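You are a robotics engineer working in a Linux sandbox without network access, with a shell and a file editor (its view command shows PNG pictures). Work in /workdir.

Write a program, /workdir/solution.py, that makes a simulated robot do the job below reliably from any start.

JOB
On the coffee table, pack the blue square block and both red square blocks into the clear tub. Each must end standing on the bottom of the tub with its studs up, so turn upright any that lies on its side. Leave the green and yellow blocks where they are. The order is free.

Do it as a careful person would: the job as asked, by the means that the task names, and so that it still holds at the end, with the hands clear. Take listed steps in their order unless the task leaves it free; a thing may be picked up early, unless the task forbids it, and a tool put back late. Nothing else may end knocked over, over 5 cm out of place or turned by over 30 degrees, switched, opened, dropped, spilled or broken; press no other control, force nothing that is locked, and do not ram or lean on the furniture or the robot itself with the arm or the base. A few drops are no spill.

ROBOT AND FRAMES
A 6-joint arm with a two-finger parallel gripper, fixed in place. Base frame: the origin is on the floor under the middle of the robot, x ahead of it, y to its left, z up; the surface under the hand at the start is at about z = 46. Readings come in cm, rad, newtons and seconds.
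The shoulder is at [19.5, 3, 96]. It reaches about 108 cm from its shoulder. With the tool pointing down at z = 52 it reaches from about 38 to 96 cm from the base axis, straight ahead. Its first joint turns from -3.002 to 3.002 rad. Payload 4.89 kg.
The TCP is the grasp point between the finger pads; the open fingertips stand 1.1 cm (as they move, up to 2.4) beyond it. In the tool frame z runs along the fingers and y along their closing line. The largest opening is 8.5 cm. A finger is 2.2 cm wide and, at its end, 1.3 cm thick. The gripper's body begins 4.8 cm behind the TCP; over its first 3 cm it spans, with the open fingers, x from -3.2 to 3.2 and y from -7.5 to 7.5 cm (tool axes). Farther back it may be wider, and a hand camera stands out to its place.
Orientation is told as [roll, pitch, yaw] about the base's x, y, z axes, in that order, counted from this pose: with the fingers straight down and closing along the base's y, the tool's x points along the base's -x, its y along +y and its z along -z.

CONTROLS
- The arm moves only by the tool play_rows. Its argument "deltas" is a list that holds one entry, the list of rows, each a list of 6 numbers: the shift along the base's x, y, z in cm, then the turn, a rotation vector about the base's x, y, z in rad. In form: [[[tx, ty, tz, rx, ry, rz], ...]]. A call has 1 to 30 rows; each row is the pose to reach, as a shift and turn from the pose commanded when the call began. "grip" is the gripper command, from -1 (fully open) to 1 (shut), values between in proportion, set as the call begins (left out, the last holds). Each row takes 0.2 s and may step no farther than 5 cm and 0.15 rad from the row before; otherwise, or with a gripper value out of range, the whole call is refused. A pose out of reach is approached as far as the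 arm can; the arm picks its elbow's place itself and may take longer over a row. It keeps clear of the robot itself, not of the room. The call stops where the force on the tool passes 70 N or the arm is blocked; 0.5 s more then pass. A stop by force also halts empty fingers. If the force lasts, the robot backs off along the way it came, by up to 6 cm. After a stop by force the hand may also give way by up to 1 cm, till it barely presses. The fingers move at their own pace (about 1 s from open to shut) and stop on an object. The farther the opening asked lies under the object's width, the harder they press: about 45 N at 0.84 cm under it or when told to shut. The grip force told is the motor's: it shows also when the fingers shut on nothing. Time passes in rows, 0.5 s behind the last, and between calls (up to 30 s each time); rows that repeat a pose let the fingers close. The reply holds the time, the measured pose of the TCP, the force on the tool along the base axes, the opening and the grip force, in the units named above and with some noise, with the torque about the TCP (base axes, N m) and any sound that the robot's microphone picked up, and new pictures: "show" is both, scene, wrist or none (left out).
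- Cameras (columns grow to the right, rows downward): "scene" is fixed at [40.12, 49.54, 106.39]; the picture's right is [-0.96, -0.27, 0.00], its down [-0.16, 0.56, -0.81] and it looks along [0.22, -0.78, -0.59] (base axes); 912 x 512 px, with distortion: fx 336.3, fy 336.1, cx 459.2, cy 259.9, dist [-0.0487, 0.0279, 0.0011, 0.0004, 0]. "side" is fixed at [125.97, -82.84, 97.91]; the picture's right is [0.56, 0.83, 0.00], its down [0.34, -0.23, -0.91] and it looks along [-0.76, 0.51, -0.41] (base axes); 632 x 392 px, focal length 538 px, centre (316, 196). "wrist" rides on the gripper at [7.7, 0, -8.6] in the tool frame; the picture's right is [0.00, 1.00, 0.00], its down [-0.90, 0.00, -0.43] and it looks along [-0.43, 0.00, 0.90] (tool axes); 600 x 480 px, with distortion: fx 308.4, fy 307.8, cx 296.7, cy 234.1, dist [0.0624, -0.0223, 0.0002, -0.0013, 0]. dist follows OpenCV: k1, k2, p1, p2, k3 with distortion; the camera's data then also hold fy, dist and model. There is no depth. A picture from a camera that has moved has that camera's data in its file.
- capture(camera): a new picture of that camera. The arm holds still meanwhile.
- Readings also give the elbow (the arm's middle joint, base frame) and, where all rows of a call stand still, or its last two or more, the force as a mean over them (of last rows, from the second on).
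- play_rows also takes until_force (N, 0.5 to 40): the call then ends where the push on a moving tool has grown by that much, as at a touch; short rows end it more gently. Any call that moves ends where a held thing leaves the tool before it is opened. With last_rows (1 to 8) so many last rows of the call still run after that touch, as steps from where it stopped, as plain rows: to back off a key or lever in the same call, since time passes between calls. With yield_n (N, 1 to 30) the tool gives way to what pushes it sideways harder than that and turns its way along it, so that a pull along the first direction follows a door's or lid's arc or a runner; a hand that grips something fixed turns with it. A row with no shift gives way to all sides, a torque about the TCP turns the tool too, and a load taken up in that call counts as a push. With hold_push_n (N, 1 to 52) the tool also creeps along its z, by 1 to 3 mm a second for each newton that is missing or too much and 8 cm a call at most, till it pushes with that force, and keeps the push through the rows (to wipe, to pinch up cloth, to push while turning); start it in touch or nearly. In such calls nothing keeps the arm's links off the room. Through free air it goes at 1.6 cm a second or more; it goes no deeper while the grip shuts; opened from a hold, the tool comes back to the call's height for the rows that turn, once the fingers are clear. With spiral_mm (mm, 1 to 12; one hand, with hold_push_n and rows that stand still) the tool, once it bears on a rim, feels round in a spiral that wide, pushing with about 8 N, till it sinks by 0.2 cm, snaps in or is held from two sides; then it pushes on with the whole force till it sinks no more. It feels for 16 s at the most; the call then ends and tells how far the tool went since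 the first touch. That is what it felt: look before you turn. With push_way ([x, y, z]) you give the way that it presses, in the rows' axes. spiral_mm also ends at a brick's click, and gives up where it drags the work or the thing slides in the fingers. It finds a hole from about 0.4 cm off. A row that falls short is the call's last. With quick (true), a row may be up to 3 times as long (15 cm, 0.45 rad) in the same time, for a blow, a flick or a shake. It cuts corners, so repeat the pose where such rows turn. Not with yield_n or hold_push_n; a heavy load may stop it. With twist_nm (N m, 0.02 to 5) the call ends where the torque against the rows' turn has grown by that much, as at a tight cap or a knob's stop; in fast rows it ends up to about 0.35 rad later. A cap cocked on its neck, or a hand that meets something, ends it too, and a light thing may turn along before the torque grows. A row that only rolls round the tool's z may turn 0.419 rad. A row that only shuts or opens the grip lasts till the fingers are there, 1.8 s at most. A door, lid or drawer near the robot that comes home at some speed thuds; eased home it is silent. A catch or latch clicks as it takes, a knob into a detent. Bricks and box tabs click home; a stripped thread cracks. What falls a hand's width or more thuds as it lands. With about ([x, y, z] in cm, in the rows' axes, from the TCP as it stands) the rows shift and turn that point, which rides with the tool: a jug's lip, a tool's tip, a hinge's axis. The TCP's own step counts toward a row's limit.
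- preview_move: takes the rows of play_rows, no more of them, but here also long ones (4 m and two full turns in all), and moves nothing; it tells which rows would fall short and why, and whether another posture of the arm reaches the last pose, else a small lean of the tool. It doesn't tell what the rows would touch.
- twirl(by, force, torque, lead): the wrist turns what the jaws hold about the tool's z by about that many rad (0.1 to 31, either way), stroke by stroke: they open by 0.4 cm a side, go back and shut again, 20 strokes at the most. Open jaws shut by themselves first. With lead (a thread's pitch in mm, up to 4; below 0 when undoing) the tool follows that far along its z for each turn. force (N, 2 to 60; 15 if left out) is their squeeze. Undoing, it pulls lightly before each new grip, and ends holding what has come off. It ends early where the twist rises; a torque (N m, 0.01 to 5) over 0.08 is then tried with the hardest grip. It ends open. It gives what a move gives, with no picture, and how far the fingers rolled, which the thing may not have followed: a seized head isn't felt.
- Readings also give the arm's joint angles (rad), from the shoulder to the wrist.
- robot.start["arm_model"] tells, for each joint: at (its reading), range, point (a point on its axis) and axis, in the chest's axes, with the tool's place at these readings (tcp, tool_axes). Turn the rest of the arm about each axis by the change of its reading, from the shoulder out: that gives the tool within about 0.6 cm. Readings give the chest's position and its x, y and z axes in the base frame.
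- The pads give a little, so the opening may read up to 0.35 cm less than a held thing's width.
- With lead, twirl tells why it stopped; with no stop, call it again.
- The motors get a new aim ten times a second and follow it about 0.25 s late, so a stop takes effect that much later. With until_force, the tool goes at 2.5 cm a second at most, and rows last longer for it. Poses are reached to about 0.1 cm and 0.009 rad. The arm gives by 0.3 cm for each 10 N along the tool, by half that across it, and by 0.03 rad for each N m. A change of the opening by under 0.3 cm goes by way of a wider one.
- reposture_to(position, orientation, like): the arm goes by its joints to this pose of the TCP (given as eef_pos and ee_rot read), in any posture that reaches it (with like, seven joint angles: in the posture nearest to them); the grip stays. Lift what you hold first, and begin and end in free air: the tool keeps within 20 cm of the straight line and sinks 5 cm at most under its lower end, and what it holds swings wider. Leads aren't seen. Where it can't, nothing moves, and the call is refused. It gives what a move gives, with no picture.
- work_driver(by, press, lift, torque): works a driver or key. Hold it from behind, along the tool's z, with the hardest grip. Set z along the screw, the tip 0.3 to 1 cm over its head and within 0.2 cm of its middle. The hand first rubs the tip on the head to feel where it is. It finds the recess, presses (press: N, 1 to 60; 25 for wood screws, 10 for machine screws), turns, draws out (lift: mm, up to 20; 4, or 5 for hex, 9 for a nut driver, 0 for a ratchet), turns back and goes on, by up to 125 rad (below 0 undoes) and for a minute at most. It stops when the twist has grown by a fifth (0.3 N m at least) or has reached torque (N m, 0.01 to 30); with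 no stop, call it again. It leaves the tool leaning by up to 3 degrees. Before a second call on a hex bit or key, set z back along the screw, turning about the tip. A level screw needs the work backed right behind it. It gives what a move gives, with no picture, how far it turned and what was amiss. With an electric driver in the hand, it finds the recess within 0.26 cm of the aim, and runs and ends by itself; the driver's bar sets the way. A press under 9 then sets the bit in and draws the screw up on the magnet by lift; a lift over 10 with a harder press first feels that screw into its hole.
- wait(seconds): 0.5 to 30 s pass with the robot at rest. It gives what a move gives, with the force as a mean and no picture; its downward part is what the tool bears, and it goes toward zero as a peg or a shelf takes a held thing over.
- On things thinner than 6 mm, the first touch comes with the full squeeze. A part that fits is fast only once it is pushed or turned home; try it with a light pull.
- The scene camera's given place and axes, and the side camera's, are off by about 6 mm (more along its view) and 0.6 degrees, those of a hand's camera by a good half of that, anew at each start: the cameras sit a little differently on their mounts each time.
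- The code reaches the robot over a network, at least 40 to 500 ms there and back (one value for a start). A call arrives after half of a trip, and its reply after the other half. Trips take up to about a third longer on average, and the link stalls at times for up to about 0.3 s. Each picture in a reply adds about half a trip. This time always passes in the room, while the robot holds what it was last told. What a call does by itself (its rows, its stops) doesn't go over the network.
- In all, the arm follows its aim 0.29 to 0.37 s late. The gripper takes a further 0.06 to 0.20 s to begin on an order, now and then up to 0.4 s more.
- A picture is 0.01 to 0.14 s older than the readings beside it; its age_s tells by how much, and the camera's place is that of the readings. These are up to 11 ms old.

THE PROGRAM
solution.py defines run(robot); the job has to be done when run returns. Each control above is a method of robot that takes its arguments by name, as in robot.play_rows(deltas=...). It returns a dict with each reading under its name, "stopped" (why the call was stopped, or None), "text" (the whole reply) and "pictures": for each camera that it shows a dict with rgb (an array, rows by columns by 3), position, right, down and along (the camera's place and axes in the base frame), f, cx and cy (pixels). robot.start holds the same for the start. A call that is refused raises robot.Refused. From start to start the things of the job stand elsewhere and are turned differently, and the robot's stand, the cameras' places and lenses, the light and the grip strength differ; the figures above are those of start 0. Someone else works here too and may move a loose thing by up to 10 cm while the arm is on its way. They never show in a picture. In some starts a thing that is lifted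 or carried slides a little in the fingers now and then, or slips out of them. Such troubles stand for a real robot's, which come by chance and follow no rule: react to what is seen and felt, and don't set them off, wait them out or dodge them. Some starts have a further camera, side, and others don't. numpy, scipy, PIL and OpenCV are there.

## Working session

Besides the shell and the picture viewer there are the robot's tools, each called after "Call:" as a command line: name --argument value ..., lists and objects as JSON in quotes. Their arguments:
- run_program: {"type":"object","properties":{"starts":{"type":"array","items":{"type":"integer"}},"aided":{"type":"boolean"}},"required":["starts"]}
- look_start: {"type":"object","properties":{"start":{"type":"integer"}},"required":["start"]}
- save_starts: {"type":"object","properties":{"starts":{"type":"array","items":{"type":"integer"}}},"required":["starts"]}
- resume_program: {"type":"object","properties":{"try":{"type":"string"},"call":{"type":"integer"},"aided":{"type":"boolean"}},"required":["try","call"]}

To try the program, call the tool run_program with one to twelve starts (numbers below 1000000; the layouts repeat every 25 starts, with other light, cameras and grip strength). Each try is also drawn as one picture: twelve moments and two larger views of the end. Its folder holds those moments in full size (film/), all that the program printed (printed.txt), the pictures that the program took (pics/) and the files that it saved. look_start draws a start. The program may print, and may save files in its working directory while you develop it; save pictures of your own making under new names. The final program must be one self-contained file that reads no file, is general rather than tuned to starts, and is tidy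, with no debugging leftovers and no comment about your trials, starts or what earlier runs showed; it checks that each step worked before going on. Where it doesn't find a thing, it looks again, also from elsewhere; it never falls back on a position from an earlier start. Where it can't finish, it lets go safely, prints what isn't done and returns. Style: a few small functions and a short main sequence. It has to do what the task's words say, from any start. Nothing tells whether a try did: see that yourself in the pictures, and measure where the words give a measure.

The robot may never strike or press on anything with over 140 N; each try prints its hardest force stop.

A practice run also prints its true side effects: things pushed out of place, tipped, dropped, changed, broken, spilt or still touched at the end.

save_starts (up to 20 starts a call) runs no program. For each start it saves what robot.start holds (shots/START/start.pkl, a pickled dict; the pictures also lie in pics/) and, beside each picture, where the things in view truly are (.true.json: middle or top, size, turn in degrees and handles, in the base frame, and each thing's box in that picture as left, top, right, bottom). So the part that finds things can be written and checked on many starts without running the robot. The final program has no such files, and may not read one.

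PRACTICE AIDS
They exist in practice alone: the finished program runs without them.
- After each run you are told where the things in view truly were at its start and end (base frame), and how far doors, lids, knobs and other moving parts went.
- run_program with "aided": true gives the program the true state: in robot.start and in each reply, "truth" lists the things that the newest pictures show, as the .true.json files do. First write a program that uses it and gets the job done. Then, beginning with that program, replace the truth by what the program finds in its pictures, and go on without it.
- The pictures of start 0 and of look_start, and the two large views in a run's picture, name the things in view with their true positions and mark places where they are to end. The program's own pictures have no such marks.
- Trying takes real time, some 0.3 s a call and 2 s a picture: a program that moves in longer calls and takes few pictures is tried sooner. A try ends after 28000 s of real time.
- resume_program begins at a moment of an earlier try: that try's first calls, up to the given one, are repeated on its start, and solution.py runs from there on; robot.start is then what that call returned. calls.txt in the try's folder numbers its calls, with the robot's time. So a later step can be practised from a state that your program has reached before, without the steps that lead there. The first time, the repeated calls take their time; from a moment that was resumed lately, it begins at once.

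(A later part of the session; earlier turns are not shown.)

```bash
cd /workdir; ls; ls dev; cat dev/mk.sh; wc dev/main.py; sed -n 1,330p dev/main.py
```

```text
__pycache__
dev
pics
runs
shots
solution.py
start0
base0.py
brief.py
col.py
ed.py
geo.py
held.pkl
light.pkl
main.py
main_v1.py
main_v2.py
main_v3.py
mk.sh
sim.pkl
sim.py
summ.py
t0.py
t1.py
t10.py
t11.py
t12.py
t13.py
t14.py
t2.py
t3.py
t4.py
t5.py
t6.py
t7.py
t8.py
t9.py
tubdim.py
util.py
wrap.py
#!/bin/bash
cd /workdir
if [ "$1" = final ]; then grep -v '# DEBUG$' dev/main.py > solution.py; else cat dev/main.py dev/wrap.py > solution.py; fi
python3 -m py_compile solution.py
  836  4954 39498 dev/main.py
"""Pack the blue and the two red square blocks into the clear tub, studs up.

The hand camera finds the tub and the blocks by fitting their known shapes to views from
several sides. A lying block is gripped with the hand leaning one way and set down with the
hand leaning the other way, which stands it up. Where reach or room forbids that, it is first
laid in the tub and turned there. Lengths are in cm; poses are 4x4 matrices in the base frame.
"""
from collections import namedtuple
from itertools import product

import cv2
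import numpy as np
from scipy.optimize import minimize
from scipy.spatial.transform import Rotation

X, Y, Z = np.eye(3)
FACES = (Z, X, -X, Y, -Y, -Z)
TABLE, TUB_FLOOR, TRAVEL = 46.0, 46.4, 70.0
BACKGROUND, RED, BLUE, GREEN, YELLOW, HIDDEN = range(6)
WANTED = {BLUE: 1, RED: 2}
NAMES = {BLUE: "blue", RED: "red"}
OPEN, SHUT = -1, 1
ROUNDS = 36

# A block's frame lies in its middle, with z towards the studs.
HALF = np.array([3.3, 3.3, 2.9])
BODY_TOP = 1.1
HOLD = 0.4 * Z  # the fingers aim near the top of the body, since the studs weigh most
# The tub's pale outlines (rim, edge of the floor, rib): half width, half length, corner, height.
TUB_LINES = [(21.0, 27.0, 3.5, 59.7), (18.1, 24.0, 2.0, 46.6), (13.1, 18.0, 3.0, 46.6)]
# Boxes round the open hand in the tool frame: fingers, knuckles, palm, body, camera, plug.
HAND = np.array([[(-1.1, -5.55, -2.7), (1.1, 5.55, 1.5)], [(-2.0, -7.7, -10.3), (2.0, 7.7, -2.9)],
                 [(-3.2, -3.9, -8.0), (3.2, 3.9, -4.8)], [(-3.9, -3.9, -16.0), (3.9, 3.9, -8.0)],
                 [(3.5, -2.2, -13.3), (9.5, 2.2, -8.9)], [(-5.9, -2.0, -12.8), (-3.5, 2.0, -8.8)]])
LINK_RADIUS = 5.0
FINGERS_DOWN = np.diag([-1.0, 1.0, -1.0])

debug = print  # DEBUG
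Block = namedtuple("Block", "colour pose match shift")


class Setback(Exception):
    """A step did not work out; the scene has to be looked at afresh."""


# ---------------------------------------------------------------- geometry

def turn(axis, angle):
    return cv2.Rodrigues(np.asarray(axis, float) * angle)[0]


def make_pose(axes, place):
    pose = np.eye(4)
    pose[:3, :3], pose[:3, 3] = axes, place
    return pose


def at_height(pose, z):
    return make_pose(pose[:3, :3], (*pose[:2, 3], z))


def to_world(pose, points):
    return points @ pose[:3, :3].T + pose[:3, 3]


def to_local(pose, points):
    return (points - pose[:3, 3]) @ pose[:3, :3]


def gap(a, b):
    """Distance and angle between two poses."""
    cosine = (np.trace(a[:3, :3].T @ b[:3, :3]) - 1) / 2
    return np.linalg.norm(a[:3, 3] - b[:3, 3]), np.arccos(np.clip(cosine, -1, 1))


def grid(*axes):
    return np.stack(np.meshgrid(*axes, indexing="ij"), -1)


def corners(low, high):
    return np.array(list(product(*zip(low, high))))


def box_distance(points, low, high):
    """Least distance from a box to the points; negative where one lies inside."""
    out = np.maximum(low - points, points - high)
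    return (np.linalg.norm(np.maximum(out, 0), axis=1) + np.minimum(out.max(1), 0)).min()


def outline(half_x, half_y, corner, z):
    """Points about 1 cm apart along a rounded rectangle."""
    angle = np.linspace(0, 2 * np.pi, 41) + 1e-6
    rays = np.c_[np.cos(angle), np.sin(angle)]
    ring = corner * rays + np.sign(rays) * (half_x - corner, half_y - corner)
    length = np.r_[0, np.cumsum(np.linalg.norm(np.diff(ring, axis=0), axis=1))]
    along = np.arange(0, length[-1])
    return np.c_[np.interp(along, length, ring[:, 0]), np.interp(along, length, ring[:, 1]),
                 np.full(len(along), z)]


def block_parts():
    """The convex parts of a square block as it shows: its body and four studs."""
    angle = (np.arange(12) + 0.5) * np.pi / 6
    stud = np.vstack([np.c_[r * np.cos(angle), r * np.sin(angle), np.full(12, z)]
                      for r, z in ((1.45, BODY_TOP), (1.45, 2.5), (1.1, 2.85))])
    body = np.resize(corners((-3.2, -3.2, -2.87), (3.2, 3.2, BODY_TOP)), stud.shape)
    return np.array([body] + [stud + (x, y, 0) for x, y in product((-1.62, 1.62), repeat=2)])


def gripper_parts(width):
    """Convex parts that cover the gripper in the hand camera's picture."""
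    inner = width / 2 - 0.3
    finger = corners((-1.4, inner, -4), (1.4, inner + 2.1, 2.4 - width / 9))
    knuckle = np.array([(x, y, z) for x in (-2.2, 2.2)
                        for y, z in ((inner - 0.3, -2.6), (8, -2.6), (8, -10), (0.5, -8))])
    palm = corners((-1.8, -4, -8), (1.8, 4, -4.5))
    return [finger, knuckle, finger * (1, -1, 1), knuckle * (1, -1, 1), palm]


PARTS = block_parts()
OUTLINES = [outline(*line) for line in TUB_LINES]


def resting(up, x, y, yaw, floor):
    """Pose of a block that rests with its own axis `up` pointing up."""
    across = np.roll(up, 1)
    axes = turn(Z, yaw) @ np.array([across, np.cross(up, across), up])
    return make_pose(axes, (x, y, floor + HALF @ np.abs(up)))


def upper_axis(pose):
    """The block's own axis that points most nearly up."""
    return max(FACES, key=lambda axis: pose[2, :3] @ axis)


def turns_left(up):
    """Quarter turns that it takes to bring the studs up."""
    return int(round(1 - up[2]))


# ---------------------------------------------------------------- the arm

class Arm:
    """Kinematics and straight moves of the six-joint arm."""

    def __init__(self, robot):
        self.robot, self.reading = robot, robot.start
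        self.mount = np.zeros(2)  # the hand camera's shift to its right and down
        model = robot.start["arm_model"]
        points, pitch_axis = np.array(model["point"]), np.array(model["axis"][1])
        tcp, fingers = np.array(model["tcp"]), np.array(model["tool_axes"][2])
        self.base = points[0] + robot.start["chest position"]
        self.upper, self.fore = (np.linalg.norm(np.cross(points[b] - points[a], pitch_axis))
                                 for a, b in ((1, 3), (3, 4)))
        self.offset = (points[5] - points[0]) @ pitch_axis
        self.hand = (tcp - points[5]) @ fingers
        self.link = np.linalg.norm(tcp - self.hand * fingers - points[5])
        self.limits = np.delete(model["range"], 2, 0) + (0.08, -0.08)
        self.limits[2, 0] += 0.12

    @property
    def pose(self):
        axes = Rotation.from_euler("xyz", self.reading["ee_rot"]).as_matrix() @ FINGERS_DOWN
        return make_pose(axes, self.reading["eef_pos"])

    def bearing(self, point):
        return np.arctan2(point[1] - self.base[1], point[0] - self.base[0])

    def solve(self, pose):
        """Joint angles for a pose and the arm's outer links as segments; None out of reach."""
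        fingers = pose[:3, 2]
        wrist = pose[:3, 3] - self.hand * fingers
        radius = np.hypot(*(wrist - self.base)[:2])
        if radius < 2 * self.offset:
            return None
        q1 = self.bearing(wrist) - np.arcsin(self.offset / radius)
        ahead, left = np.array([np.cos(q1), np.sin(q1), 0]), np.array([-np.sin(q1), np.cos(q1), 0])
        pitch = np.arctan2(-fingers @ ahead, -fingers[2])
        link = ahead * np.cos(pitch) - Z * np.sin(pitch)
        knee = wrist - self.link * link
        out, rise = (knee - self.base) @ ahead, knee[2] - self.base[2]
        bend = (out**2 + rise**2 - self.upper**2 - self.fore**2) / (2 * self.upper * self.fore)
        if abs(bend) > 1:
            return None
        q3 = np.arccos(bend)
        q2 = np.arctan2(out, rise) - np.arctan2(self.fore * np.sin(q3), self.upper + self.fore * bend)
        q6 = np.arctan2(pose[:3, 1] @ link, -pose[:3, 0] @ link)
        joints = np.array([q1, q2, q3, q2 + q3 - pitch, np.arccos(fingers @ left), q6])
        elbow = self.base + self.upper * (ahead * np.sin(q2) + Z * np.cos(q2))
        forearm = knee - self.offset * left
        return joints, [(wrist - 3 * fingers, wrist + 9 * fingers), (knee - 3 * link, wrist),
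                        (forearm - 2 * left, knee), (elbow, forearm)]

    def reaches(self, pose):
        found = self.solve(pose)
        return found is not None and np.all(np.clip(found[0], *self.limits.T) == found[0])

    @staticmethod
    def axes_at(q):
        return (turn(Z, q[0]) @ turn(Y, q[1] + q[2] - q[3]) @ turn(X, np.pi / 2 - q[4])
                @ turn(Z, -q[5]) @ FINGERS_DOWN)

    def line(self, start, goal, step):
        """Poses along a straight line, the hand turning the way its joints allow."""
        ends = [self.solve(start), self.solve(goal)]
        if None in ends:
            raise Setback("a move is out of reach")
        first, change = ends[0][0], ends[1][0] - ends[0][0]

        def poses(count):
            return [make_pose(self.axes_at(first + t * change),
                              start[:3, 3] + t * (goal[:3, 3] - start[:3, 3]))
                    for t in np.linspace(0, 1, count + 1)]

        coarse = poses(10)
        sizes = np.max([gap(a, b) for a, b in zip(coarse, coarse[1:])], axis=0)
        return poses(int(10 * max(sizes / (step, 0.13))) + 1)[1:]

    @staticmethod
    def rows(start, poses):
        """Poses as rows from `start`; a turn carries on past half a circle without a jump."""
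        rows = [np.zeros(6)]
        for pose in poses:
            short = Rotation.from_matrix(pose[:3, :3] @ start[:3, :3].T).as_rotvec() + 1e-9
            long = short * (1 - 2 * np.pi / np.linalg.norm(short))
            swing = min(short, long, key=lambda v: np.linalg.norm(v - rows[-1][3:]))
            rows.append(np.r_[pose[:3, 3] - start[:3, 3], swing])
        return [np.array(rows[1:]).tolist()]

    def path(self, goals, step):
        return [pose for a, b in zip([self.pose, *goals], goals) for pose in self.line(a, b, step)]

    def can_follow(self, *goals):
        """Whether the arm can pass through these poses in turn, clear of itself."""
        if not all(map(self.reaches, goals)):
            return False
        path = self.path(goals, 4.0)
        if any(self.solve(pose) is None for pose in path):
            return False
        samples = path[::-(len(path) // 30 + 1)][::-1]
        return "would fall short" not in self.robot.preview_move(deltas=self.rows(self.pose, samples))

    def move(self, *goals, step=4.0, show="none", **options):
        """Pass through these poses and come to rest; returns why the move was stopped, if it was."""
        start, path = self.pose, self.path(goals, step) + [goals[-1]] * 2
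        while path:
            part, path = path[:22], path[22:]
            self.reading = self.robot.play_rows(deltas=self.rows(start, part),
                                                show="none" if path else show, **options)
            if self.reading["stopped"]:
                return self.reading["stopped"]
            start = part[-1]
        return None

    def go(self, *goals, **options):
        """A move through free air, which nothing should stop."""
        stopped = self.move(*goals, **options)
        if stopped or gap(self.pose, goals[-1])[0] > 1.5:
            raise Setback(f"a move ended early ({stopped})")

    def rise(self):
        if self.pose[2, 3] < TRAVEL - 1:
            self.go(at_height(self.pose, TRAVEL), step=2.5)

    def grip(self, command):
        self.reading = self.robot.play_rows(deltas=[[[0.0] * 6] * 4], grip=command)
        return self.reading["width"]

    def holding(self):
        self.reading = self.robot.wait(seconds=1.0)
        return self.reading["width"] > 1.5 and self.reading["grip_force"] > 5

    def view(self):
        return View(self.reading["pictures"]["wrist"], self.pose, self.reading["width"], self.mount)

    def look(self, goal, **options):
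        self.go(goal, show="wrist", **options)
        return self.view()


# ---------------------------------------------------------------- seeing

class View:
    """A picture of the hand camera, with every pixel classed by its colour."""

    def __init__(self, picture, tool, width, mount):
        lens = np.array([[picture["f"], 0, picture["cx"]],
                         [0, picture.get("fy", picture["f"]), picture["cy"]], [0, 0, 1]])
        self.axes = np.array([picture[k] for k in ("right", "down", "along")], float)
        self.position, self.mount = np.array(picture["position"]), mount
        self.matrix, self.focal = lens @ self.axes, picture["f"]
        dist = np.array(picture.get("dist", np.zeros(5)), float)
        rgb = cv2.GaussianBlur(cv2.undistort(picture["rgb"], lens, dist), (0, 0), 0.7).astype(np.float32)
        valid = cv2.undistort(np.full(rgb.shape[:2], 255, np.uint8), lens, dist) > 250
        self.labels = np.where(valid, BACKGROUND, HIDDEN).astype(np.uint8)
        for part in gripper_parts(width):
            self.draw(self.labels, self.pixels(to_world(tool, part)), HIDDEN)
        self.open = self.labels == BACKGROUND
        self.lines = self.pale_lines(rgb.min(2)) * self.open
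        self.class_colours(rgb)

    @property
    def place(self):
        return self.position + self.mount @ self.axes[:2]

    @staticmethod
    def pale_lines(pale):
        ground = cv2.morphologyEx(pale, cv2.MORPH_OPEN, np.ones((19, 19)))
        return np.clip((pale - ground - 8) / (0.3 * ground + 15), 0, 1)

    def class_colours(self, rgb):
        red, green, blue = cv2.split(rgb)
        hue, saturation, value = cv2.split(cv2.cvtColor(rgb, cv2.COLOR_RGB2HSV))
        vivid = saturation * value > 12
        masks = {RED: vivid & ((hue < 15) | (hue > 335)) & (saturation > 0.25),
                 GREEN: vivid & (hue > 80) & (hue < 170) & (saturation > 0.4),
                 YELLOW: vivid & (hue > 43) & (hue < 65) & (saturation > 0.58),
                 BLUE: (blue > 1.1 * green + 2) & (blue > 0.8 * red)}
        glare = (rgb.min(2) > 170) | ((blue > 0.98 * green) & (blue > 90))
        self.labels[glare | (value < 14)] = HIDDEN
        for colour, mask in masks.items():
            mask = cv2.morphologyEx(mask.astype(np.uint8), cv2.MORPH_OPEN, np.ones((3, 3)))
            contours, nesting = cv2.findContours(mask, cv2.RETR_CCOMP, cv2.CHAIN_APPROX_SIMPLE)
            for k, contour in enumerate(contours):
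                if nesting[0, k, 3] >= 0 and cv2.contourArea(contour) < 400:
                    cv2.drawContours(mask, contours, k, 1, -1)
            self.labels[self.trimmed(mask, rgb) if colour in WANTED else mask > 0] = colour

    @staticmethod
    def trimmed(mask, rgb):
```

```bash
cd /workdir; sed -n 330,900p dev/main.py
```

```text
    def trimmed(mask, rgb):
        """The mask without the edge pixels that look more like its surroundings than its inside."""
        inner, outer = cv2.erode(mask, np.ones((5, 5))), 1 - cv2.dilate(mask, np.ones((3, 3)))
        unlike = []
        for zone in (inner, outer):
            weight = zone[..., None].astype(np.float32)
            mean = cv2.blur(rgb * weight, (9, 9)) / (cv2.blur(weight, (9, 9))[..., None] + 1e-4)
            unlike.append(np.linalg.norm(rgb - mean, axis=2))
        return (inner > 0) | ((mask > 0) & (unlike[0] < unlike[1]))

    def pixels(self, points):
        rays = (points - self.place) @ self.matrix.T
        return np.clip(rays[..., :2] / np.maximum(rays[..., 2:], 0.1), -3000, 3000)

    @staticmethod
    def draw(image, pixels, value):
        """Fill the hull of the points, drawn in by the half pixel that filling adds."""
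        spokes = pixels - pixels.mean(0)
        pixels = pixels - 0.6 * spokes / (np.hypot(*spokes.T)[:, None] + 1e-6)
        cv2.fillConvexPoly(image, cv2.convexHull(np.round(pixels * 16).astype(np.int32)), value, shift=4)

    def sample(self, image, points, outside):
        u, v = np.moveaxis(np.round(self.pixels(points)).astype(int), -1, 0)
        rows, columns = image.shape
        inside = (u >= 0) & (u < columns) & (v >= 0) & (v < rows)
        return np.where(inside, image[v.clip(0, rows - 1), u.clip(0, columns - 1)], outside)

    def labels_at(self, points):
        return self.sample(self.labels, points, HIDDEN)

    def cover(self, pose, shift=(0, 0)):
        """The area of each class within a block's outline, with the camera shifted on its mount."""
        parts = self.pixels(to_world(pose, PARTS) - shift @ self.axes[:2])
        low, high = (np.maximum(edge, 0).astype(int) for edge in (parts.min((0, 1)), parts.max((0, 1)) + 2))
        window = self.labels[low[1]:high[1], low[0]:high[0]]
        mask = np.zeros(window.shape, np.uint8)
        if mask.size:
            for part in parts:
                self.draw(mask, part - low, 1)
        return np.bincount(window[mask > 0], minlength=HIDDEN + 1)


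def refine(score, start, steps):
    """Climb from `start` to the nearest peak of `score`."""
    start, steps = np.array(start, float), np.array(steps, float)
    simplex = np.vstack([np.zeros(len(steps)), np.eye(len(steps))])
    best = minimize(lambda d: -score(start + d * steps), simplex[0], method="Nelder-Mead",
                    options={"initial_simplex": simplex, "xatol": 0.05, "fatol": np.inf})
    return start + best.x * steps, -best.fun


def agreement(views, colour, near, hidden=0.0):
    """A score for block poses: the area that has the block's colour less the area that hasn't."""
    scales = [((near - v.place) @ v.axes[2] / v.focal) ** 2 / len(views) for v in views]

    def score(pose, shift=(0, 0)):
        areas = sum(scale * view.cover(pose, shift) for scale, view in zip(scales, views))
        return areas[colour] - areas[BACKGROUND] - hidden * areas[HIDDEN] - 2 * np.dot(shift, shift)
    return score


def match(views, colour, pose, shift=(0, 0)):
    """The share of the block's visible outline that has its colour."""
    counts = sum(view.cover(pose, shift) for view in views)
    return counts[colour] / (counts[colour] + counts[BACKGROUND] + 50)


def moved(pose, shift, swing):
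    """A pose shifted, and turned about its own middle."""
    return make_pose(turn(swing, 1) @ pose[:3, :3], pose[:3, 3] + shift)


def fit_block(views, colour, x, y, floor):
    """The pose near (x, y), and the camera's shift on its mount, that explain the views best."""
    near = np.array([x, y, floor + 3])
    views = [view for view in views if view.labels_at(near) != HIDDEN] or views
    score = agreement(views, colour, near)
    (x, y, *shift), _ = refine(lambda p: score(resting(Z, *p[:2], 0, floor), p[2:]),
                               (x, y, 0, 0), (1, 1, 0.3, 0.3))
    fits = []
    for up, count in ((Z, 6), (-Z, 6), (X, 24)):
        def rate(p):
            return score(resting(up, *p[:3], floor), p[3:])
        starts = [np.array([x, y, k * np.pi / 12, *shift]) for k in range(count)]
        for first in range(0, count, 6):
            best, value = refine(rate, max(starts[first:first + 6], key=rate), (0.4, 0.4, 0.15, 0.2, 0.2))
            fits.append((value, resting(up, *best[:3], floor), best[3:]))
    value, pose, shift = max(fits, key=lambda fit: fit[0])
    change, propped = refine(lambda p: score(moved(pose, p[:3], p[3:]), shift), np.zeros(6), [0.5] * 3 + [0.25] * 3)
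    if propped > value + 2.5 and np.hypot(*change[3:5]) + 0.2 * change[2] > 0.2:
        pose = moved(pose, change[:3], change[3:])
    debug("   fit", NAMES[colour], pose[:3, 3].round(2), pose[:3, 2].round(2), round(match(views, colour, pose, shift), 3), shift.round(2), "margin", round(value - sorted(f[0] for f in fits if f[1][:3, 2] @ max(fits, key=lambda f: f[0])[1][:3, 2] < 0.8)[-1], 1), "free", round(propped - value, 1), change[2:5].round(2))  # DEBUG
    return Block(colour, pose, match(views, colour, pose, shift), shift)


def block_sites(views, colour, cells):
    """Places among the cells where the views agree on a block of this colour, best first."""
    core = corners((-1.5, -1.5, TABLE + 1.5), (1.5, 1.5, TABLE + 4.3))
    labels = np.array([view.labels_at(cells[:, None] + core) for view in views])
    hits, misses = (labels == colour).mean(2), (labels == BACKGROUND).mean(2)
    votes = hits.sum(0) - 2 * misses.sum(0)
    votes[((hits > 0.6).sum(0) < 2) | (misses.max(0) > 0.5)] = 0
    while votes.max() > 1:
        close = np.linalg.norm(cells - cells[votes.argmax()], axis=1)
        yield cells[(close < 3) & (votes >= votes.max() - 0.2)].mean(0)
        votes[close < 5.5] = 0


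def find_tub(views, known):
    """The tub's pose by its pale outlines; a known pose is kept unless another fits better."""
    xs, ys = np.arange(-10.0, 131), np.arange(-110.0, 111)
    maps = []
    for line in OUTLINES:
        points = grid(xs, ys, line[:1, 2])[:, :, 0]
        maps.append(sum(v.sample(cv2.dilate(v.lines, np.ones((7, 7))), points, 0) for v in views))
    best = (-1, None)
    for yaw in np.radians(np.arange(0, 180, 3)):
        total = 0
        for line, evidence in zip(OUTLINES, maps):
            stencil = np.zeros((71, 71), np.float32)
            stencil[tuple(np.round(line @ turn(Z, yaw).T + 35).astype(int).T[:2])] = 1
            total = total + cv2.filter2D(evidence.astype(np.float32), -1, stencil, borderType=cv2.BORDER_CONSTANT)
        i, j = np.unravel_index(total.argmax(), total.shape)
        best = max(best, (total[i, j], (xs[i], ys[j], yaw)))
    points, soft = np.vstack(OUTLINES), [cv2.GaussianBlur(v.lines, (0, 0), 2.5) for v in views]

    def placed(p):
        return make_pose(turn(Z, p[2]), (p[0], p[1], 0))

    def rate(pose):
        return sum(v.sample(image, to_world(pose, points), 0).sum() for v, image in zip(views, soft))

    place, value = refine(lambda p: rate(placed(p)), best[1], (0.7, 0.7, 0.03))
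    seen = sum(v.sample(v.open, to_world(placed(place), points), False).sum() for v in views)
    debug("   tub", place[:2].round(2), round(np.degrees(place[2]), 1), round(value), seen, known is not None and round(rate(known)))  # DEBUG
    if seen < 120 or value < 0.28 * seen or (known is not None and rate(known) > 0.65 * value):
        return known
    return placed(place)


def find_clutter(views, centre):
    """Points of the space near `centre` that green and yellow things may fill."""
    span = np.arange(-24, 24.1, 0.6)
    points = grid(centre[0] + span, centre[1] + span, np.arange(TABLE + 1, TABLE + 11.1))
    labels = np.array([view.labels_at(points) for view in views])
    shown = np.maximum((labels == GREEN).sum(0), (labels == YELLOW).sum(0))
    filled = (shown >= 2) & (labels != BACKGROUND).all(0) & (shown >= (labels != HIDDEN).sum(0) - 1)
    filled &= np.cumsum(filled, 2) >= np.arange(points.shape[2]) - 1
    return points[filled]


class Scene:
    """What is known of the tub and the wanted blocks."""

    def __init__(self):
        self.tub, self.blocks, self.tried = None, [], []

    @property
    def middle(self):
        return self.tub[:3, 3] + TUB_FLOOR * Z

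    def complete(self):
        return self.tub is not None and len(self.blocks) == sum(WANTED.values())

    def in_tub(self, point):
        return self.tub is not None and np.all(np.abs(to_local(self.tub, point))[:2] < TUB_LINES[1][:2])

    def floor(self, point):
        return TUB_FLOOR if self.in_tub(point) else TABLE

    def packed(self, block):
        pose = block.pose
        return self.in_tub(pose[:3, 3]) and pose[2, 2] > 0.99 and pose[2, 3] < TUB_FLOOR + HALF[2] + 0.8

    def todo(self):
        """The blocks still to be handled: those in the tub first, then those that stand upright."""
        blocks = [b for b in self.blocks if self.tub is not None and not self.packed(b)]
        return sorted(blocks, key=lambda b: (not self.in_tub(b.pose[:3, 3]), -b.pose[2, 2]))

    def unpacked(self):
        """The names of the wanted blocks that are not known to be packed."""
        done = [b.colour for b in self.blocks if self.packed(b)]
        return [f"a {NAMES[colour]} block" for colour in WANTED for _ in range(done.count(colour), WANTED[colour])]

    def update(self, views, centre, radius):
        """Replace what is known within `radius` of `centre` by what the views show."""
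        if self.tub is None or np.linalg.norm(self.tub[:2, 3] - centre[:2]) < radius + 15:
            self.tub = find_tub(views, self.tub)
        span = np.arange(-radius, radius + 0.1)
        cells = grid(span, span, [0]).reshape(-1, 3)
        cells = cells[np.linalg.norm(cells, axis=1) <= radius] + (*centre[:2], 0)
        blocks = []
        for colour, count in WANTED.items():
            fits = [fit_block(views, colour, *site[:2], self.floor(site))
                    for site, _ in zip(block_sites(views, colour, cells), range(count + 3))]
            fresh = sorted((b for b in fits if b.match > 0.75), key=lambda b: -b.match)
            older = [b for b in self.blocks
                     if b.colour == colour and np.linalg.norm(b.pose[:2, 3] - centre[:2]) > radius]
            kept = []
            for block in fresh + older:
                if all(gap(block.pose, other.pose)[0] > 4.5 for other in kept):
                    kept.append(block)
            blocks += kept[:count]
        self.blocks = blocks

    def forget(self, block):
        self.blocks = [b for b in self.blocks if b is not block]

    def obstacles(self, but=None):
        """Points on the tub's walls and on all wanted blocks but one."""
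        rim, foot = np.array(TUB_LINES[:2]) + [(0.7, 0.7, 0, 0.6), (0, 0, 0, 0)]
        rings = [outline(*(foot + t * (rim - foot - (1.5, 1.5, 0, 0))))[::2] for t in np.linspace(0, 1, 6)]
        rings += [outline(*rim[:3], z)[::2] for z in np.linspace(foot[3], rim[3], 4)]
        solid = grid(*(np.linspace(-h, h, 5) for h in HALF)).reshape(-1, 3)
        return np.vstack([to_world(self.tub, np.vstack(rings))]
                         + [to_world(b.pose, solid) for b in self.blocks if b is not but])


def viewpoint(target, heading, height, slant):
    """Hand pose whose camera faces along `heading` and sees the target `slant` off the vertical."""
    axes = turn(Z, heading) @ turn(Y, np.radians(12) - slant) @ FINGERS_DOWN
    camera = target + height * (Z - np.tan(slant) * turn(Z, heading) @ X)
    return make_pose(axes, camera - axes @ (7.7, 0, -8.6))


def look_around(arm, target, height):
    """Views of a place from four sides, as slanted as the arm's reach allows."""
    arm.rise()
    sides = np.radians([-135, -45, 45, 135]) * (1 if arm.reading["joint angles"][-1] > 0 else -1)
    views = []
    for side in sides:
        options = (viewpoint(target, arm.bearing(target) - 0.2 + side, height, np.radians(slant))
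                   for slant in (34, 26, 18, 10, 2, -6))
        pose = next((p for p in options if arm.can_follow(p)), None)
        if pose is not None:
            views.append(arm.look(pose))
    if len(views) < 2:
        raise Setback("a place cannot be seen from two sides")
    return views


def survey(arm, scene, attempt):
    """Look over all that the arm can reach, from other places at each attempt."""
    arm.rise()
    arm.go(at_height(arm.pose, max(arm.pose[2, 3], 85)))
    shift = (0, 14, -14)[attempt % 3]
    stations = [(70, bearing) for bearing in (-48, -16, 16, 48)] + [(44, bearing) for bearing in (40, -5, -50)]
    views = []
    for radius, bearing in stations:
        axes = turn(Z, np.radians(bearing + shift))
        pose = make_pose(axes @ FINGERS_DOWN, (*(arm.base + radius * axes @ X)[:2], 100))
        if arm.can_follow(pose):
            views.append(arm.look(pose))
    scene.update(views, arm.base, 105)


# ---------------------------------------------------------------- planning

def clearance(arm, tool, obstacles):
    """Room round the open hand and the arm at this pose, all the way up from it."""
    if not (arm.reaches(tool) and arm.reaches(at_height(tool, TRAVEL))):
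        return -np.inf
    lowest = [tool[2, 3] + np.minimum(low * tool[2, :3], high * tool[2, :3]).sum() - TUB_FLOOR
              for low, high in HAND]
    if lowest[0] < 0.1:
        return -np.inf
    local = to_local(tool, obstacles)
    local = local[np.argsort(np.linalg.norm(local + 7 * Z, axis=1))[:1500]]
    room = lowest[1:] + [box_distance(local, low, high) for low, high in HAND]
    tall = obstacles[obstacles[:, 2] > TABLE + 5]
    for a, b in arm.solve(tool)[1]:
        along = np.clip((tall - a) @ (b - a) / ((b - a) @ (b - a)), 0, 1)
        room.append(np.linalg.norm(tall - a - np.outer(along, b - a), axis=1).min() - LINK_RADIUS)
        room.append(min(a[2], b[2]) - TABLE - LINK_RADIUS)
    return min(room)


def grips(up, leans=(0, 15, 30, 38, 45, 52)):
    """Hand poses, in a block's frame, that grip it while its axis `up` points up."""
    level = [axis for axis in FACES if axis @ up == 0]
    for toward, lean, side in product(level, np.radians(leans), (1, -1)):
        if lean > 0 or side > 0:
            closing = side * np.cross(up, toward)
            back = np.cos(lean) * up + np.sin(lean) * toward
            middle = np.zeros(3) if closing[2] else -0.9 * Z if up[2] else HOLD
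            depth = max((PARTS[0] @ back).max() - 2.62, (PARTS @ back).max() - 3.15)
            place = middle + back * max(depth - middle @ back, 0.3)
            yield make_pose(np.c_[np.cross(back, closing), closing, -back], place)


def faces(grip):
    """The block's axes that this grip can bring to point up, the studs first."""
    return [axis for axis in FACES if -grip[:3, 2] @ axis > 0.48]


def can_turn(arm, pose, obstacles):
    """Whether a block at this pose leaves room for a grip that turns it."""
    up = upper_axis(pose)
    return any(clearance(arm, pose @ grip, obstacles) > 2
               for grip in grips(up, (45,)) if turns_left(faces(grip)[0]) < turns_left(up))


def placings(arm, scene, grip, up, obstacles, start):
    """Block poses in the tub that this grip can reach with room to spare, best first."""
    final, joints = turns_left(up) == 0, arm.solve(start)[0]
    rated = []
    for u, v, yaw in product((-9, 0, 9), (-15, -7.5, 0, 7.5, 15), np.radians(np.arange(0, 360, 22.5))):
        pose = scene.tub @ resting(up, u, v, yaw, TUB_FLOOR)
        room = clearance(arm, pose @ grip, obstacles)
        if room > 0.8:
            room = min(room, 4) + min(box_distance(to_local(pose, obstacles), -HALF, HALF) - 5, 0)
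            effort = np.abs(arm.solve(pose @ grip)[0] - joints).max()
            rated.append((room - 0.3 * effort + (0.05 if final else -0.1) * np.hypot(u, v), pose))
    poses = [pose for value, pose in sorted(rated, key=lambda option: -option[0]) if value > -2]
    return poses if final else sorted(poses, key=lambda pose: not can_turn(arm, pose, obstacles))


def above(arm, tool, point):
    """The pose at travelling height over a point that keeps the hand's attitude to the arm."""
    swing = turn(Z, arm.bearing(point) - arm.bearing(tool[:3, 3]))
    return make_pose(swing @ tool[:3, :3], (*point[:2], TRAVEL))


def gateway(scene, start, clutter):
    """The point in the tub to head for, so that the way passes wide of what must stay."""
    def risk(gate):
        way = np.linspace(start, gate, 10)[:, None, :2]
        near = np.linalg.norm(way - clutter[::10, :2], axis=2).min(1, initial=99)
        length = np.linalg.norm(gate - start) + np.linalg.norm(gate - scene.middle)
        return np.exp(-(near / 9) ** 2).mean() + 0.025 * length
    return min([scene.middle, *to_world(scene.tub, OUTLINES[2] * (1, 0.75, 1))], key=risk)


def route(arm, scene, grip, clutter):
    """Poses that carry the gripped block over the tub, climbing no sooner than is needed."""
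    tool, obstacles = arm.pose, np.vstack([scene.obstacles(), clutter])
    start, end = tool[:3, 3], above(arm, tool, scene.middle)
    gate = gateway(scene, start, clutter)

    def free(pose):
        local = to_local(pose @ np.linalg.inv(grip), obstacles)
        return clearance(arm, pose, obstacles) > 2 and box_distance(local, -HALF, HALF) > 3.5

    for lift, share in product((4, 8, 12), (0.6, 0.45, 0.3, 0.15)):
        climb = [at_height(tool, start[2] + lift), above(arm, tool, start + share * (gate - start))]
        poses = [*climb, above(arm, tool, gate), end]
        if all(map(arm.reaches, poses)) and all(map(free, arm.line(*climb, 2.0))) and arm.can_follow(*poses):
            debug("   route", lift, share, gate.round())  # DEBUG
            return poses
    debug("   route plain")  # DEBUG
    return [at_height(tool, TRAVEL), end]


def choose_grip(arm, scene, block, clutter):
    """The grip with the most room that brings the block nearest to standing in the tub."""
    fixed = scene.obstacles(but=block)
    obstacles = np.vstack([fixed, clutter])
    rated = []
    for grip in grips(upper_axis(block.pose)):
        tool = block.pose @ grip
        room = clearance(arm, tool, obstacles)
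        tries = sum(np.all(np.less(gap(tool, other), (1, 0.1))) for other in scene.tried)
        for up in faces(grip) if room > -1 else ():
            lean = np.arccos(min(-tool[2, 2], -grip[:3, 2] @ up, 1))
            awkward = 0.3 * (lean + abs(grip[2, 1]) + 2 * max(-tool[2, 0], 0) + abs(arm.solve(tool)[0][5]) / 10)
            rated.append((min(room, 1.8) - 0.9 * (turns_left(up) + tries) - awkward, grip, up, room))
    for value, grip, up, room in sorted(rated, key=lambda option: -option[0]):
        tool = block.pose @ grip
        hover, carry = at_height(tool, TRAVEL), above(arm, tool, scene.middle)
        if arm.can_follow(hover, tool, hover, carry) and placings(arm, scene, grip, up, fixed, carry):
            debug("   grip", round(value, 2), "room", round(room, 2), "up", up, "lean", round(np.degrees(np.arccos(-tool[2, 2]))), "axial", grip[2, 1], "cam", round(tool[2, 0], 2), [(round(float(r[0]), 1), turns_left(r[2]), round(float(r[3]), 1)) for r in sorted(rated, key=lambda o: -o[0])[:8]])  # DEBUG
            scene.tried.append(tool)
            return grip
    raise Setback(f"no grip reaches the {NAMES[block.colour]} block")


# ---------------------------------------------------------------- handling

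def pick(arm, block, grip):
    """Grip the block, after a last look from just above it."""
    tool = block.pose @ grip
    arm.go(at_height(tool, TRAVEL))
    view = arm.look(at_height(tool, tool[2, 3] + 8), step=1.0, until_force=8)
    debug("   last look", round(match([view], block.colour, block.pose), 3))  # DEBUG
    if match([view], block.colour, block.pose) < 0.7:
        raise Setback("the block is no longer where it was")
    arm.go(tool, step=0.5, until_force=5)
    width = arm.grip(SHUT)
    debug("   width", width, arm.reading["ft_force"], arm.reading["grip_force"])  # DEBUG
    if abs(width - 2 * HALF @ np.abs(grip[:3, 1])) > 0.7:
        raise Setback("the fingers did not close on the block's sides")


def held_grip(arm, view, colour, grip):
    """The grip as the view shows it now, since the block may slide between the fingers."""
    tool, held = arm.pose, np.linalg.inv(grip)
    score = agreement([view], colour, tool[:3, 3], hidden=0.3)

    def slid(p):
        return moved(held, p[:3], p[3] * Y)

    fits = [refine(lambda p: score(tool @ slid(p)) - 0.7 * abs(p[3]), (0, 0, 0, swing), (0.7, 0.2, 0.7, 0.15))
            for swing in np.radians(np.arange(-90, 91, 30))]
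    now = slid(max(fits, key=lambda fit: fit[1])[0])
    debug("   held", max(fits, key=lambda fit: fit[1])[0].round(2), round(match([view], colour, tool @ now), 3), arm.reading["width"])  # DEBUG
    if arm.reading["width"] < 2:
        raise Setback("the block has left the fingers")
    changed = np.any(np.greater(gap(now, held), (1.2, 0.2))) and match([view], colour, tool @ now) > 0.8
    return np.linalg.inv(now) if changed else grip


def set_down(arm, colour, grip, goal):
    """Lower the held block by touch and let go; False if it hangs askew or something is in the way."""
    tool, level = goal @ grip, True
    arm.go(at_height(tool, TRAVEL), step=3.0)
    if not arm.move(at_height(tool, tool[2, 3] + 3), step=1.0, until_force=8, show="wrist"):
        now = held_grip(arm, arm.view(), colour, grip)
        tool, level = at_height(tool, (goal @ now)[2, 3]), gap(now, grip)[1] < 0.35
        if level:
            arm.move(at_height(tool, tool[2, 3] - 1.5), step=0.25, until_force=3)
    debug("   touch", level, round(arm.pose[2, 3] - tool[2, 3], 2), arm.reading["ft_force"])  # DEBUG
    if not arm.holding():
        raise Setback("the block has left the fingers")
    if not level or arm.pose[2, 3] > tool[2, 3] + 2.5:
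        arm.rise()
        return False
    arm.grip(OPEN)
    arm.go(at_height(arm.pose, arm.pose[2, 3] + 5), step=1.0)
    return True


def place(arm, scene, block, grip):
    """Turn the held block over the tub and set it down there; failing that, put it back."""
    blocked = []
    for _ in range(4):
        view = arm.look(above(arm, arm.pose, scene.middle), step=3.0)
        grip = held_grip(arm, view, block.colour, grip)
        if find_tub([view], scene.tub) is not scene.tub:
            scene.tub = find_tub(look_around(arm, scene.middle, 42), scene.tub)
        obstacles = np.vstack([scene.obstacles(), *blocked])
        options = (pose for up in faces(grip) for pose in placings(arm, scene, grip, up, obstacles, arm.pose))
        goal = next((p for p in options if arm.can_follow(at_height(p @ grip, TRAVEL), p @ grip)), None)
        if goal is None:
            break
        debug("   goal", goal[:3, 3].round(1), goal[:3, 2].round(2), round(clearance(arm, goal @ grip, scene.obstacles()), 1))  # DEBUG
        if set_down(arm, block.colour, grip, goal):
            return goal
        blocked.append(to_world(goal, np.vstack(PARTS)))
    set_down(arm, block.colour, grip, block.pose)
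    raise Setback("there was no room in the tub")


def advance(arm, scene, block):
    """Bring one block a step nearer to standing in the tub."""
    site = block.pose[:3, 3]
    views = look_around(arm, site, 32)
    scene.update(views, site, 16)
    block = next((b for b in scene.blocks if np.linalg.norm(b.pose[:3, 3] - site) < 4), None)
    if block is None or scene.packed(block):
        return
    if len(views) > 2 and block.match > 0.88:
        arm.mount += block.shift
    clutter = find_clutter(views, site)
    grip = choose_grip(arm, scene, block, clutter)
    pick(arm, block, grip)
    scene.forget(block)
    arm.go(*route(arm, scene, grip, clutter), step=3.5)
    goal = place(arm, scene, block, grip)
    view = arm.look(at_height(arm.pose, arm.pose[2, 3] + 3))
    debug("   placed", round(match([view], block.colour, goal), 3))  # DEBUG
    if match([view], block.colour, goal) < 0.7:
        raise Setback("the block did not stay where it was set down")
    scene.blocks.append(block._replace(pose=goal))


def all_packed(arm, scene):
    """Look into the tub from all sides to see whether the job is done."""
    scene.update(look_around(arm, scene.middle, 42), scene.middle, 28)
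    return not scene.unpacked()


def let_go(arm):
    """Open the hand and lift it clear; a block still in it is first lowered till it rests."""
    if arm.holding():
        arm.move(at_height(arm.pose, TABLE + 2), step=0.5, until_force=3)
    arm.grip(OPEN)
    arm.move(at_height(arm.pose, max(arm.pose[2, 3], TRAVEL)), step=2.0)


def run(robot):
    arm, scene = Arm(robot), Scene()
    setbacks = 0
    for attempt in range(ROUNDS):
        try:
            if not scene.complete():
                survey(arm, scene, attempt)
            todo = scene.todo()
            if todo:
                advance(arm, scene, todo[setbacks // 3 % len(todo)])
            elif scene.complete() and all_packed(arm, scene):
                print("All three blocks stand in the tub, studs up.")
                return
        except (Setback, robot.Refused) as setback:
            print("Looking again:", setback)
            setbacks += 1
            let_go(arm)
    print("Not seen standing in the tub:", ", ".join(scene.unpacked()))
```

```bash
cd /workdir; cat dev/ed.py; cat dev/wrap.py; cp dev/main.py dev/main_v4.py; awk 'length > 110 && !/# DEBUG$/ {print FILENAME": "FNR": "length}' dev/main.py; nproc; cat dev/sim.py
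```

```text
s=open('/workdir/dev/main.py').read()
def rep(a,b,cnt=1):
    global s
    assert s.count(a)==cnt,(a,s.count(a))
    s=s.replace(a,b)
def cut(a,b,new):
    global s
    assert s.count(a)==1,(a,s.count(a))
    i=s.index(a); j=len(s) if b is None else s.index(b,i)
    s=s[:i]+new+s[j:]
def save(): open('/workdir/dev/main.py','w').write(s)


# ======== development wrapper (logging only)
import pickle as _pk, time as _time
_run = run
_out = []
def debug(*a): _out.append(" ".join(map(str, a)))
_print = print
def print(*a): debug(*a); _print(*a)
class _Log:
    def __init__(s, r): s.r, s.start, s.Refused, s.log, s.prev, s.n = r, r.start, r.Refused, [], {}, 0
    def __getattr__(s, name):
        f = getattr(s.r, name)
        def g(**k):
            out = f(**k)
            if name != "preview_move": s.n += 1
            if out.get("stopped"): debug(f"      [{s.n}] stopped:", out["stopped"][:60 if "as much as was asked" in out["stopped"] else 300], out.get("width"), out.get("eef_pos"), out.get("ft_force"))
            extra = [l for l in out["text"].split("\n") if any(w in l for w in ("sound", "heard", "thud", "short"))]
            if extra and name != "preview_move": debug(f"      [{s.n}]", extra)
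            if name == "preview_move" and "would fall short" in out: debug("      preview:", out["text"][:150])
            if out.get("pictures"):
                o = {a: b for a, b in out.items() if a != "pictures"}
                p = dict(out["pictures"]["wrist"]); p["rgb"] = cv2.imencode(".png", p["rgb"])[1]
                o["pic"] = p; o["n"] = s.n; s.log.append(o)
            return out
        return g
def run(robot):
    r = _Log(robot); t0 = _time.time()
    global held_grip, pick
    _hg, _pick = held_grip, pick
    def near(arm, p):
        ts = [t for t in arm.reading.get("truth", []) if t["name"] == "square block"]
        return min(ts, key=lambda t: np.linalg.norm(np.array(t["centre"]) - p)) if ts else None
    def hg(arm, view, colour, grip):
        e = arm.pose @ np.linalg.inv(grip); t = near(arm, e[:3, 3])
        if t: debug(f"      [{r.n}] true slide", ((np.array(t["centre"]) - e[:3, 3]) @ arm.pose[:3, :3]).round(2), "tilt", t["tilt"], "expected", round(np.degrees(np.arccos(np.clip(e[2, 2], -1, 1)))))
        return _hg(arm, view, colour, grip)
    def pk(arm, block, *a):
        t = near(arm, block.pose[:3, 3])
        if t:
            k = 1 if abs(block.pose[2, 1]) < .5 else 0
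            yaw = np.degrees(np.arctan2(block.pose[1, k], block.pose[0, k]))
            debug(f"      [{r.n}] fit error", (block.pose[:3, 3] - t["centre"]).round(2), round((yaw - t["yaw"] + 45) % 90 - 45, 1), "tilt", t["tilt"])
        return _pick(arm, block, *a)
    held_grip, pick = hg, pk
    try: _run(r)
    finally:
        held_grip, pick = _hg, _pick
        open("debug.txt", "w").write("\n".join(_out) + "\n"); _pk.dump(r.log, open("log.pkl", "wb")); print("real", round(_time.time() - t0), "cpu", round(_time.process_time()))
dev/main.py: 418: 116
dev/main.py: 451: 114
dev/main.py: 512: 115
dev/main.py: 576: 111
dev/main.py: 694: 112
2
from util import *
import json
main.debug=lambda *a: None
class Fake:
    def __init__(s,st): s.start=st
    def preview_move(s,deltas): return {}
def world(n):
    st=pickle.load(open(f'/workdir/shots/{n}/start.pkl','rb')); T=[]
    for cam in ('wrist','scene','side'):
        for t in json.load(open(f'/workdir/shots/{n}/pics/000_{cam}.true.json'))['things']:
            if t not in T: T.append(t)
    arm=Arm(Fake(st)); sc=Scene()
    t=[t for t in T if t['name']=='tub'][0]; sc.tub=make_pose(turn(Z,np.radians(t['yaw'])),(*t['top'][:2],0))
    lying=[t for t in T if t['name']=='square block' and t['tilt']>45]
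    # table frame from the lying blue block
    ref={-152:0,118:-90}; 
    b=[t for t in lying if round(t['yaw']) in ref][0]
    F=make_pose(turn(Z,np.radians(ref[round(b['yaw'])])),(*b['centre'][:2],0))@make_pose(np.eye(3),(-74.1,13,0))
    cl=[]
    for c,sz,yaw in [((63.8,-12,48.9),(6.6,6.6,5.8),-149),((58.7,-26.9,47.6),(3.3,5.8,3.3),-160),((64.5,-26.9,48.9),(6.6,3.3,5.8),-154),((72.2,-29.6,52.9),(3.3,3.3,5.8),177),((70.6,-29.5,48.9),(6.6,3.3,5.8),177),((89.7,-56.1,48.9),(6.6,6.6,5.8),-141)]:
        cl.append(to_world(F@make_pose(turn(Z,np.radians(yaw)),c),grid(*(np.arange(-h/2-.2,h/2+.3,.7) for h in sz)).reshape(-1,3)))
    return arm,sc,F,np.vstack(cl)
def set_pose(arm,pose):
    arm.reading=dict(arm.reading,eef_pos=pose[:3,3],ee_rot=Rotation.from_matrix(pose[:3,:3]@FINGERS_DOWN).as_euler('xyz'))
def step(arm,sc,b,cl):
    p=b.pose[:3,3]; set_pose(arm,make_pose(turn(Z,arm.bearing(p))@FINGERS_DOWN,(*(arm.base[:2]+.6*(p-arm.base)[:2]/np.linalg.norm((p-arm.base)[:2])*100),75)))
    grip=choose_grip(arm,sc,b,cl[np.abs(cl[:,:2]-p[:2]).max(1)<24]); room=clearance(arm,b.pose@grip,np.vstack([sc.obstacles(but=b),cl]))
    sc.forget(b); set_pose(arm,above(arm,b.pose@grip,sc.middle)); obs=sc.obstacles()
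    for up in faces(grip):
        for q in placings(arm,sc,grip,up,obs,arm.pose):
            if arm.can_follow(at_height(q@grip,TRAVEL),q@grip):
                nb=b._replace(pose=q); sc.blocks.append(nb); return nb,room
    raise Setback('no place')
def solve(arm,sc,b,cl,limit=5):
    sc.blocks.append(b); h=[]
    for k in range(limit):
        if sc.packed(b): return True,h
        try: b,room=step(arm,sc,b,cl)
        except Setback as e: return False,h+[str(e)[:8]]
        h.append((turns_left(upper_axis(b.pose)),round(float(room),1)))
    return bool(sc.packed(b)),h
def scenario(seed):
    rng=np.random.default_rng(seed); n=[0,1,4,5,8,9,13][seed%7]
    arm,sc,F,cl=world(n)
    first=[F@resting(Z,58,3,rng.uniform(0,6),TABLE),F@make_pose(turn(Z,np.radians(-152))@turn(X,-np.pi/2),(74.1,-13,49.3))]
    for pose in first[:rng.choice([0,1,2,2])]: ok,h=solve(arm,sc,Block(RED,pose,1,0),cl)
    while True:
        up=[X,X,X,-Z,-Z,Z][rng.integers(6)]; yaw=rng.uniform(0,6.3)
        if rng.random()<.5: where='tub'; pose=sc.tub@resting(up,rng.uniform(-15,15),rng.uniform(-21,21),yaw,TUB_FLOOR)
        else: where='table'; pose=F@resting(up,rng.uniform(52,95),rng.uniform(-45,-3),yaw,TABLE)
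        if where=='table' and (sc.in_tub(pose[:3,3]) or (to_local(F,pose[:3,3])[:2]-(74.1,-13))@np.array([np.cos(.73),np.sin(.73)])>7): continue
        if where=='tub' and up[2]==1: continue
        if box_distance(to_local(pose,np.vstack([sc.obstacles(),cl])),-HALF,HALF)>0.2: break
    return n,where,arm,sc,F,cl,Block(BLUE,pose,1,0)
def case(seed):
    n,where,arm,sc,F,cl,b=scenario(seed); k=len(sc.blocks); t0=time.time()
    ok,h=solve(arm,sc,b,cl)
    return seed,n,where,k,turns_left(upper_axis(b.pose)),to_local(sc.tub if where=='tub' else F,b.pose[:3,3])[:2].round().tolist(),ok,h,round(time.time()-t0)
if __name__=='__main__':
    from multiprocessing import Pool
    R=Pool(2).map(case,range(int(sys.argv[1]),int(sys.argv[2])),1); pickle.dump(R,open('sim.pkl','wb'))
    for w in ('table','tub'):
        for t in (0,1,2):
            r=[x for x in R if x[2]==w and x[4]==t]
            if r: print(w,t,sum(x[6] for x in r),'/',len(r),'steps',np.mean([len(x[7]) for x in r if x[6]]).round(1),'tight',sum(x[6] and x[7][0][1]<0.2 for x in r),'time',max(x[8] for x in r))
    for x in [x for x in R if not x[6]][:25]: print(*x)
```

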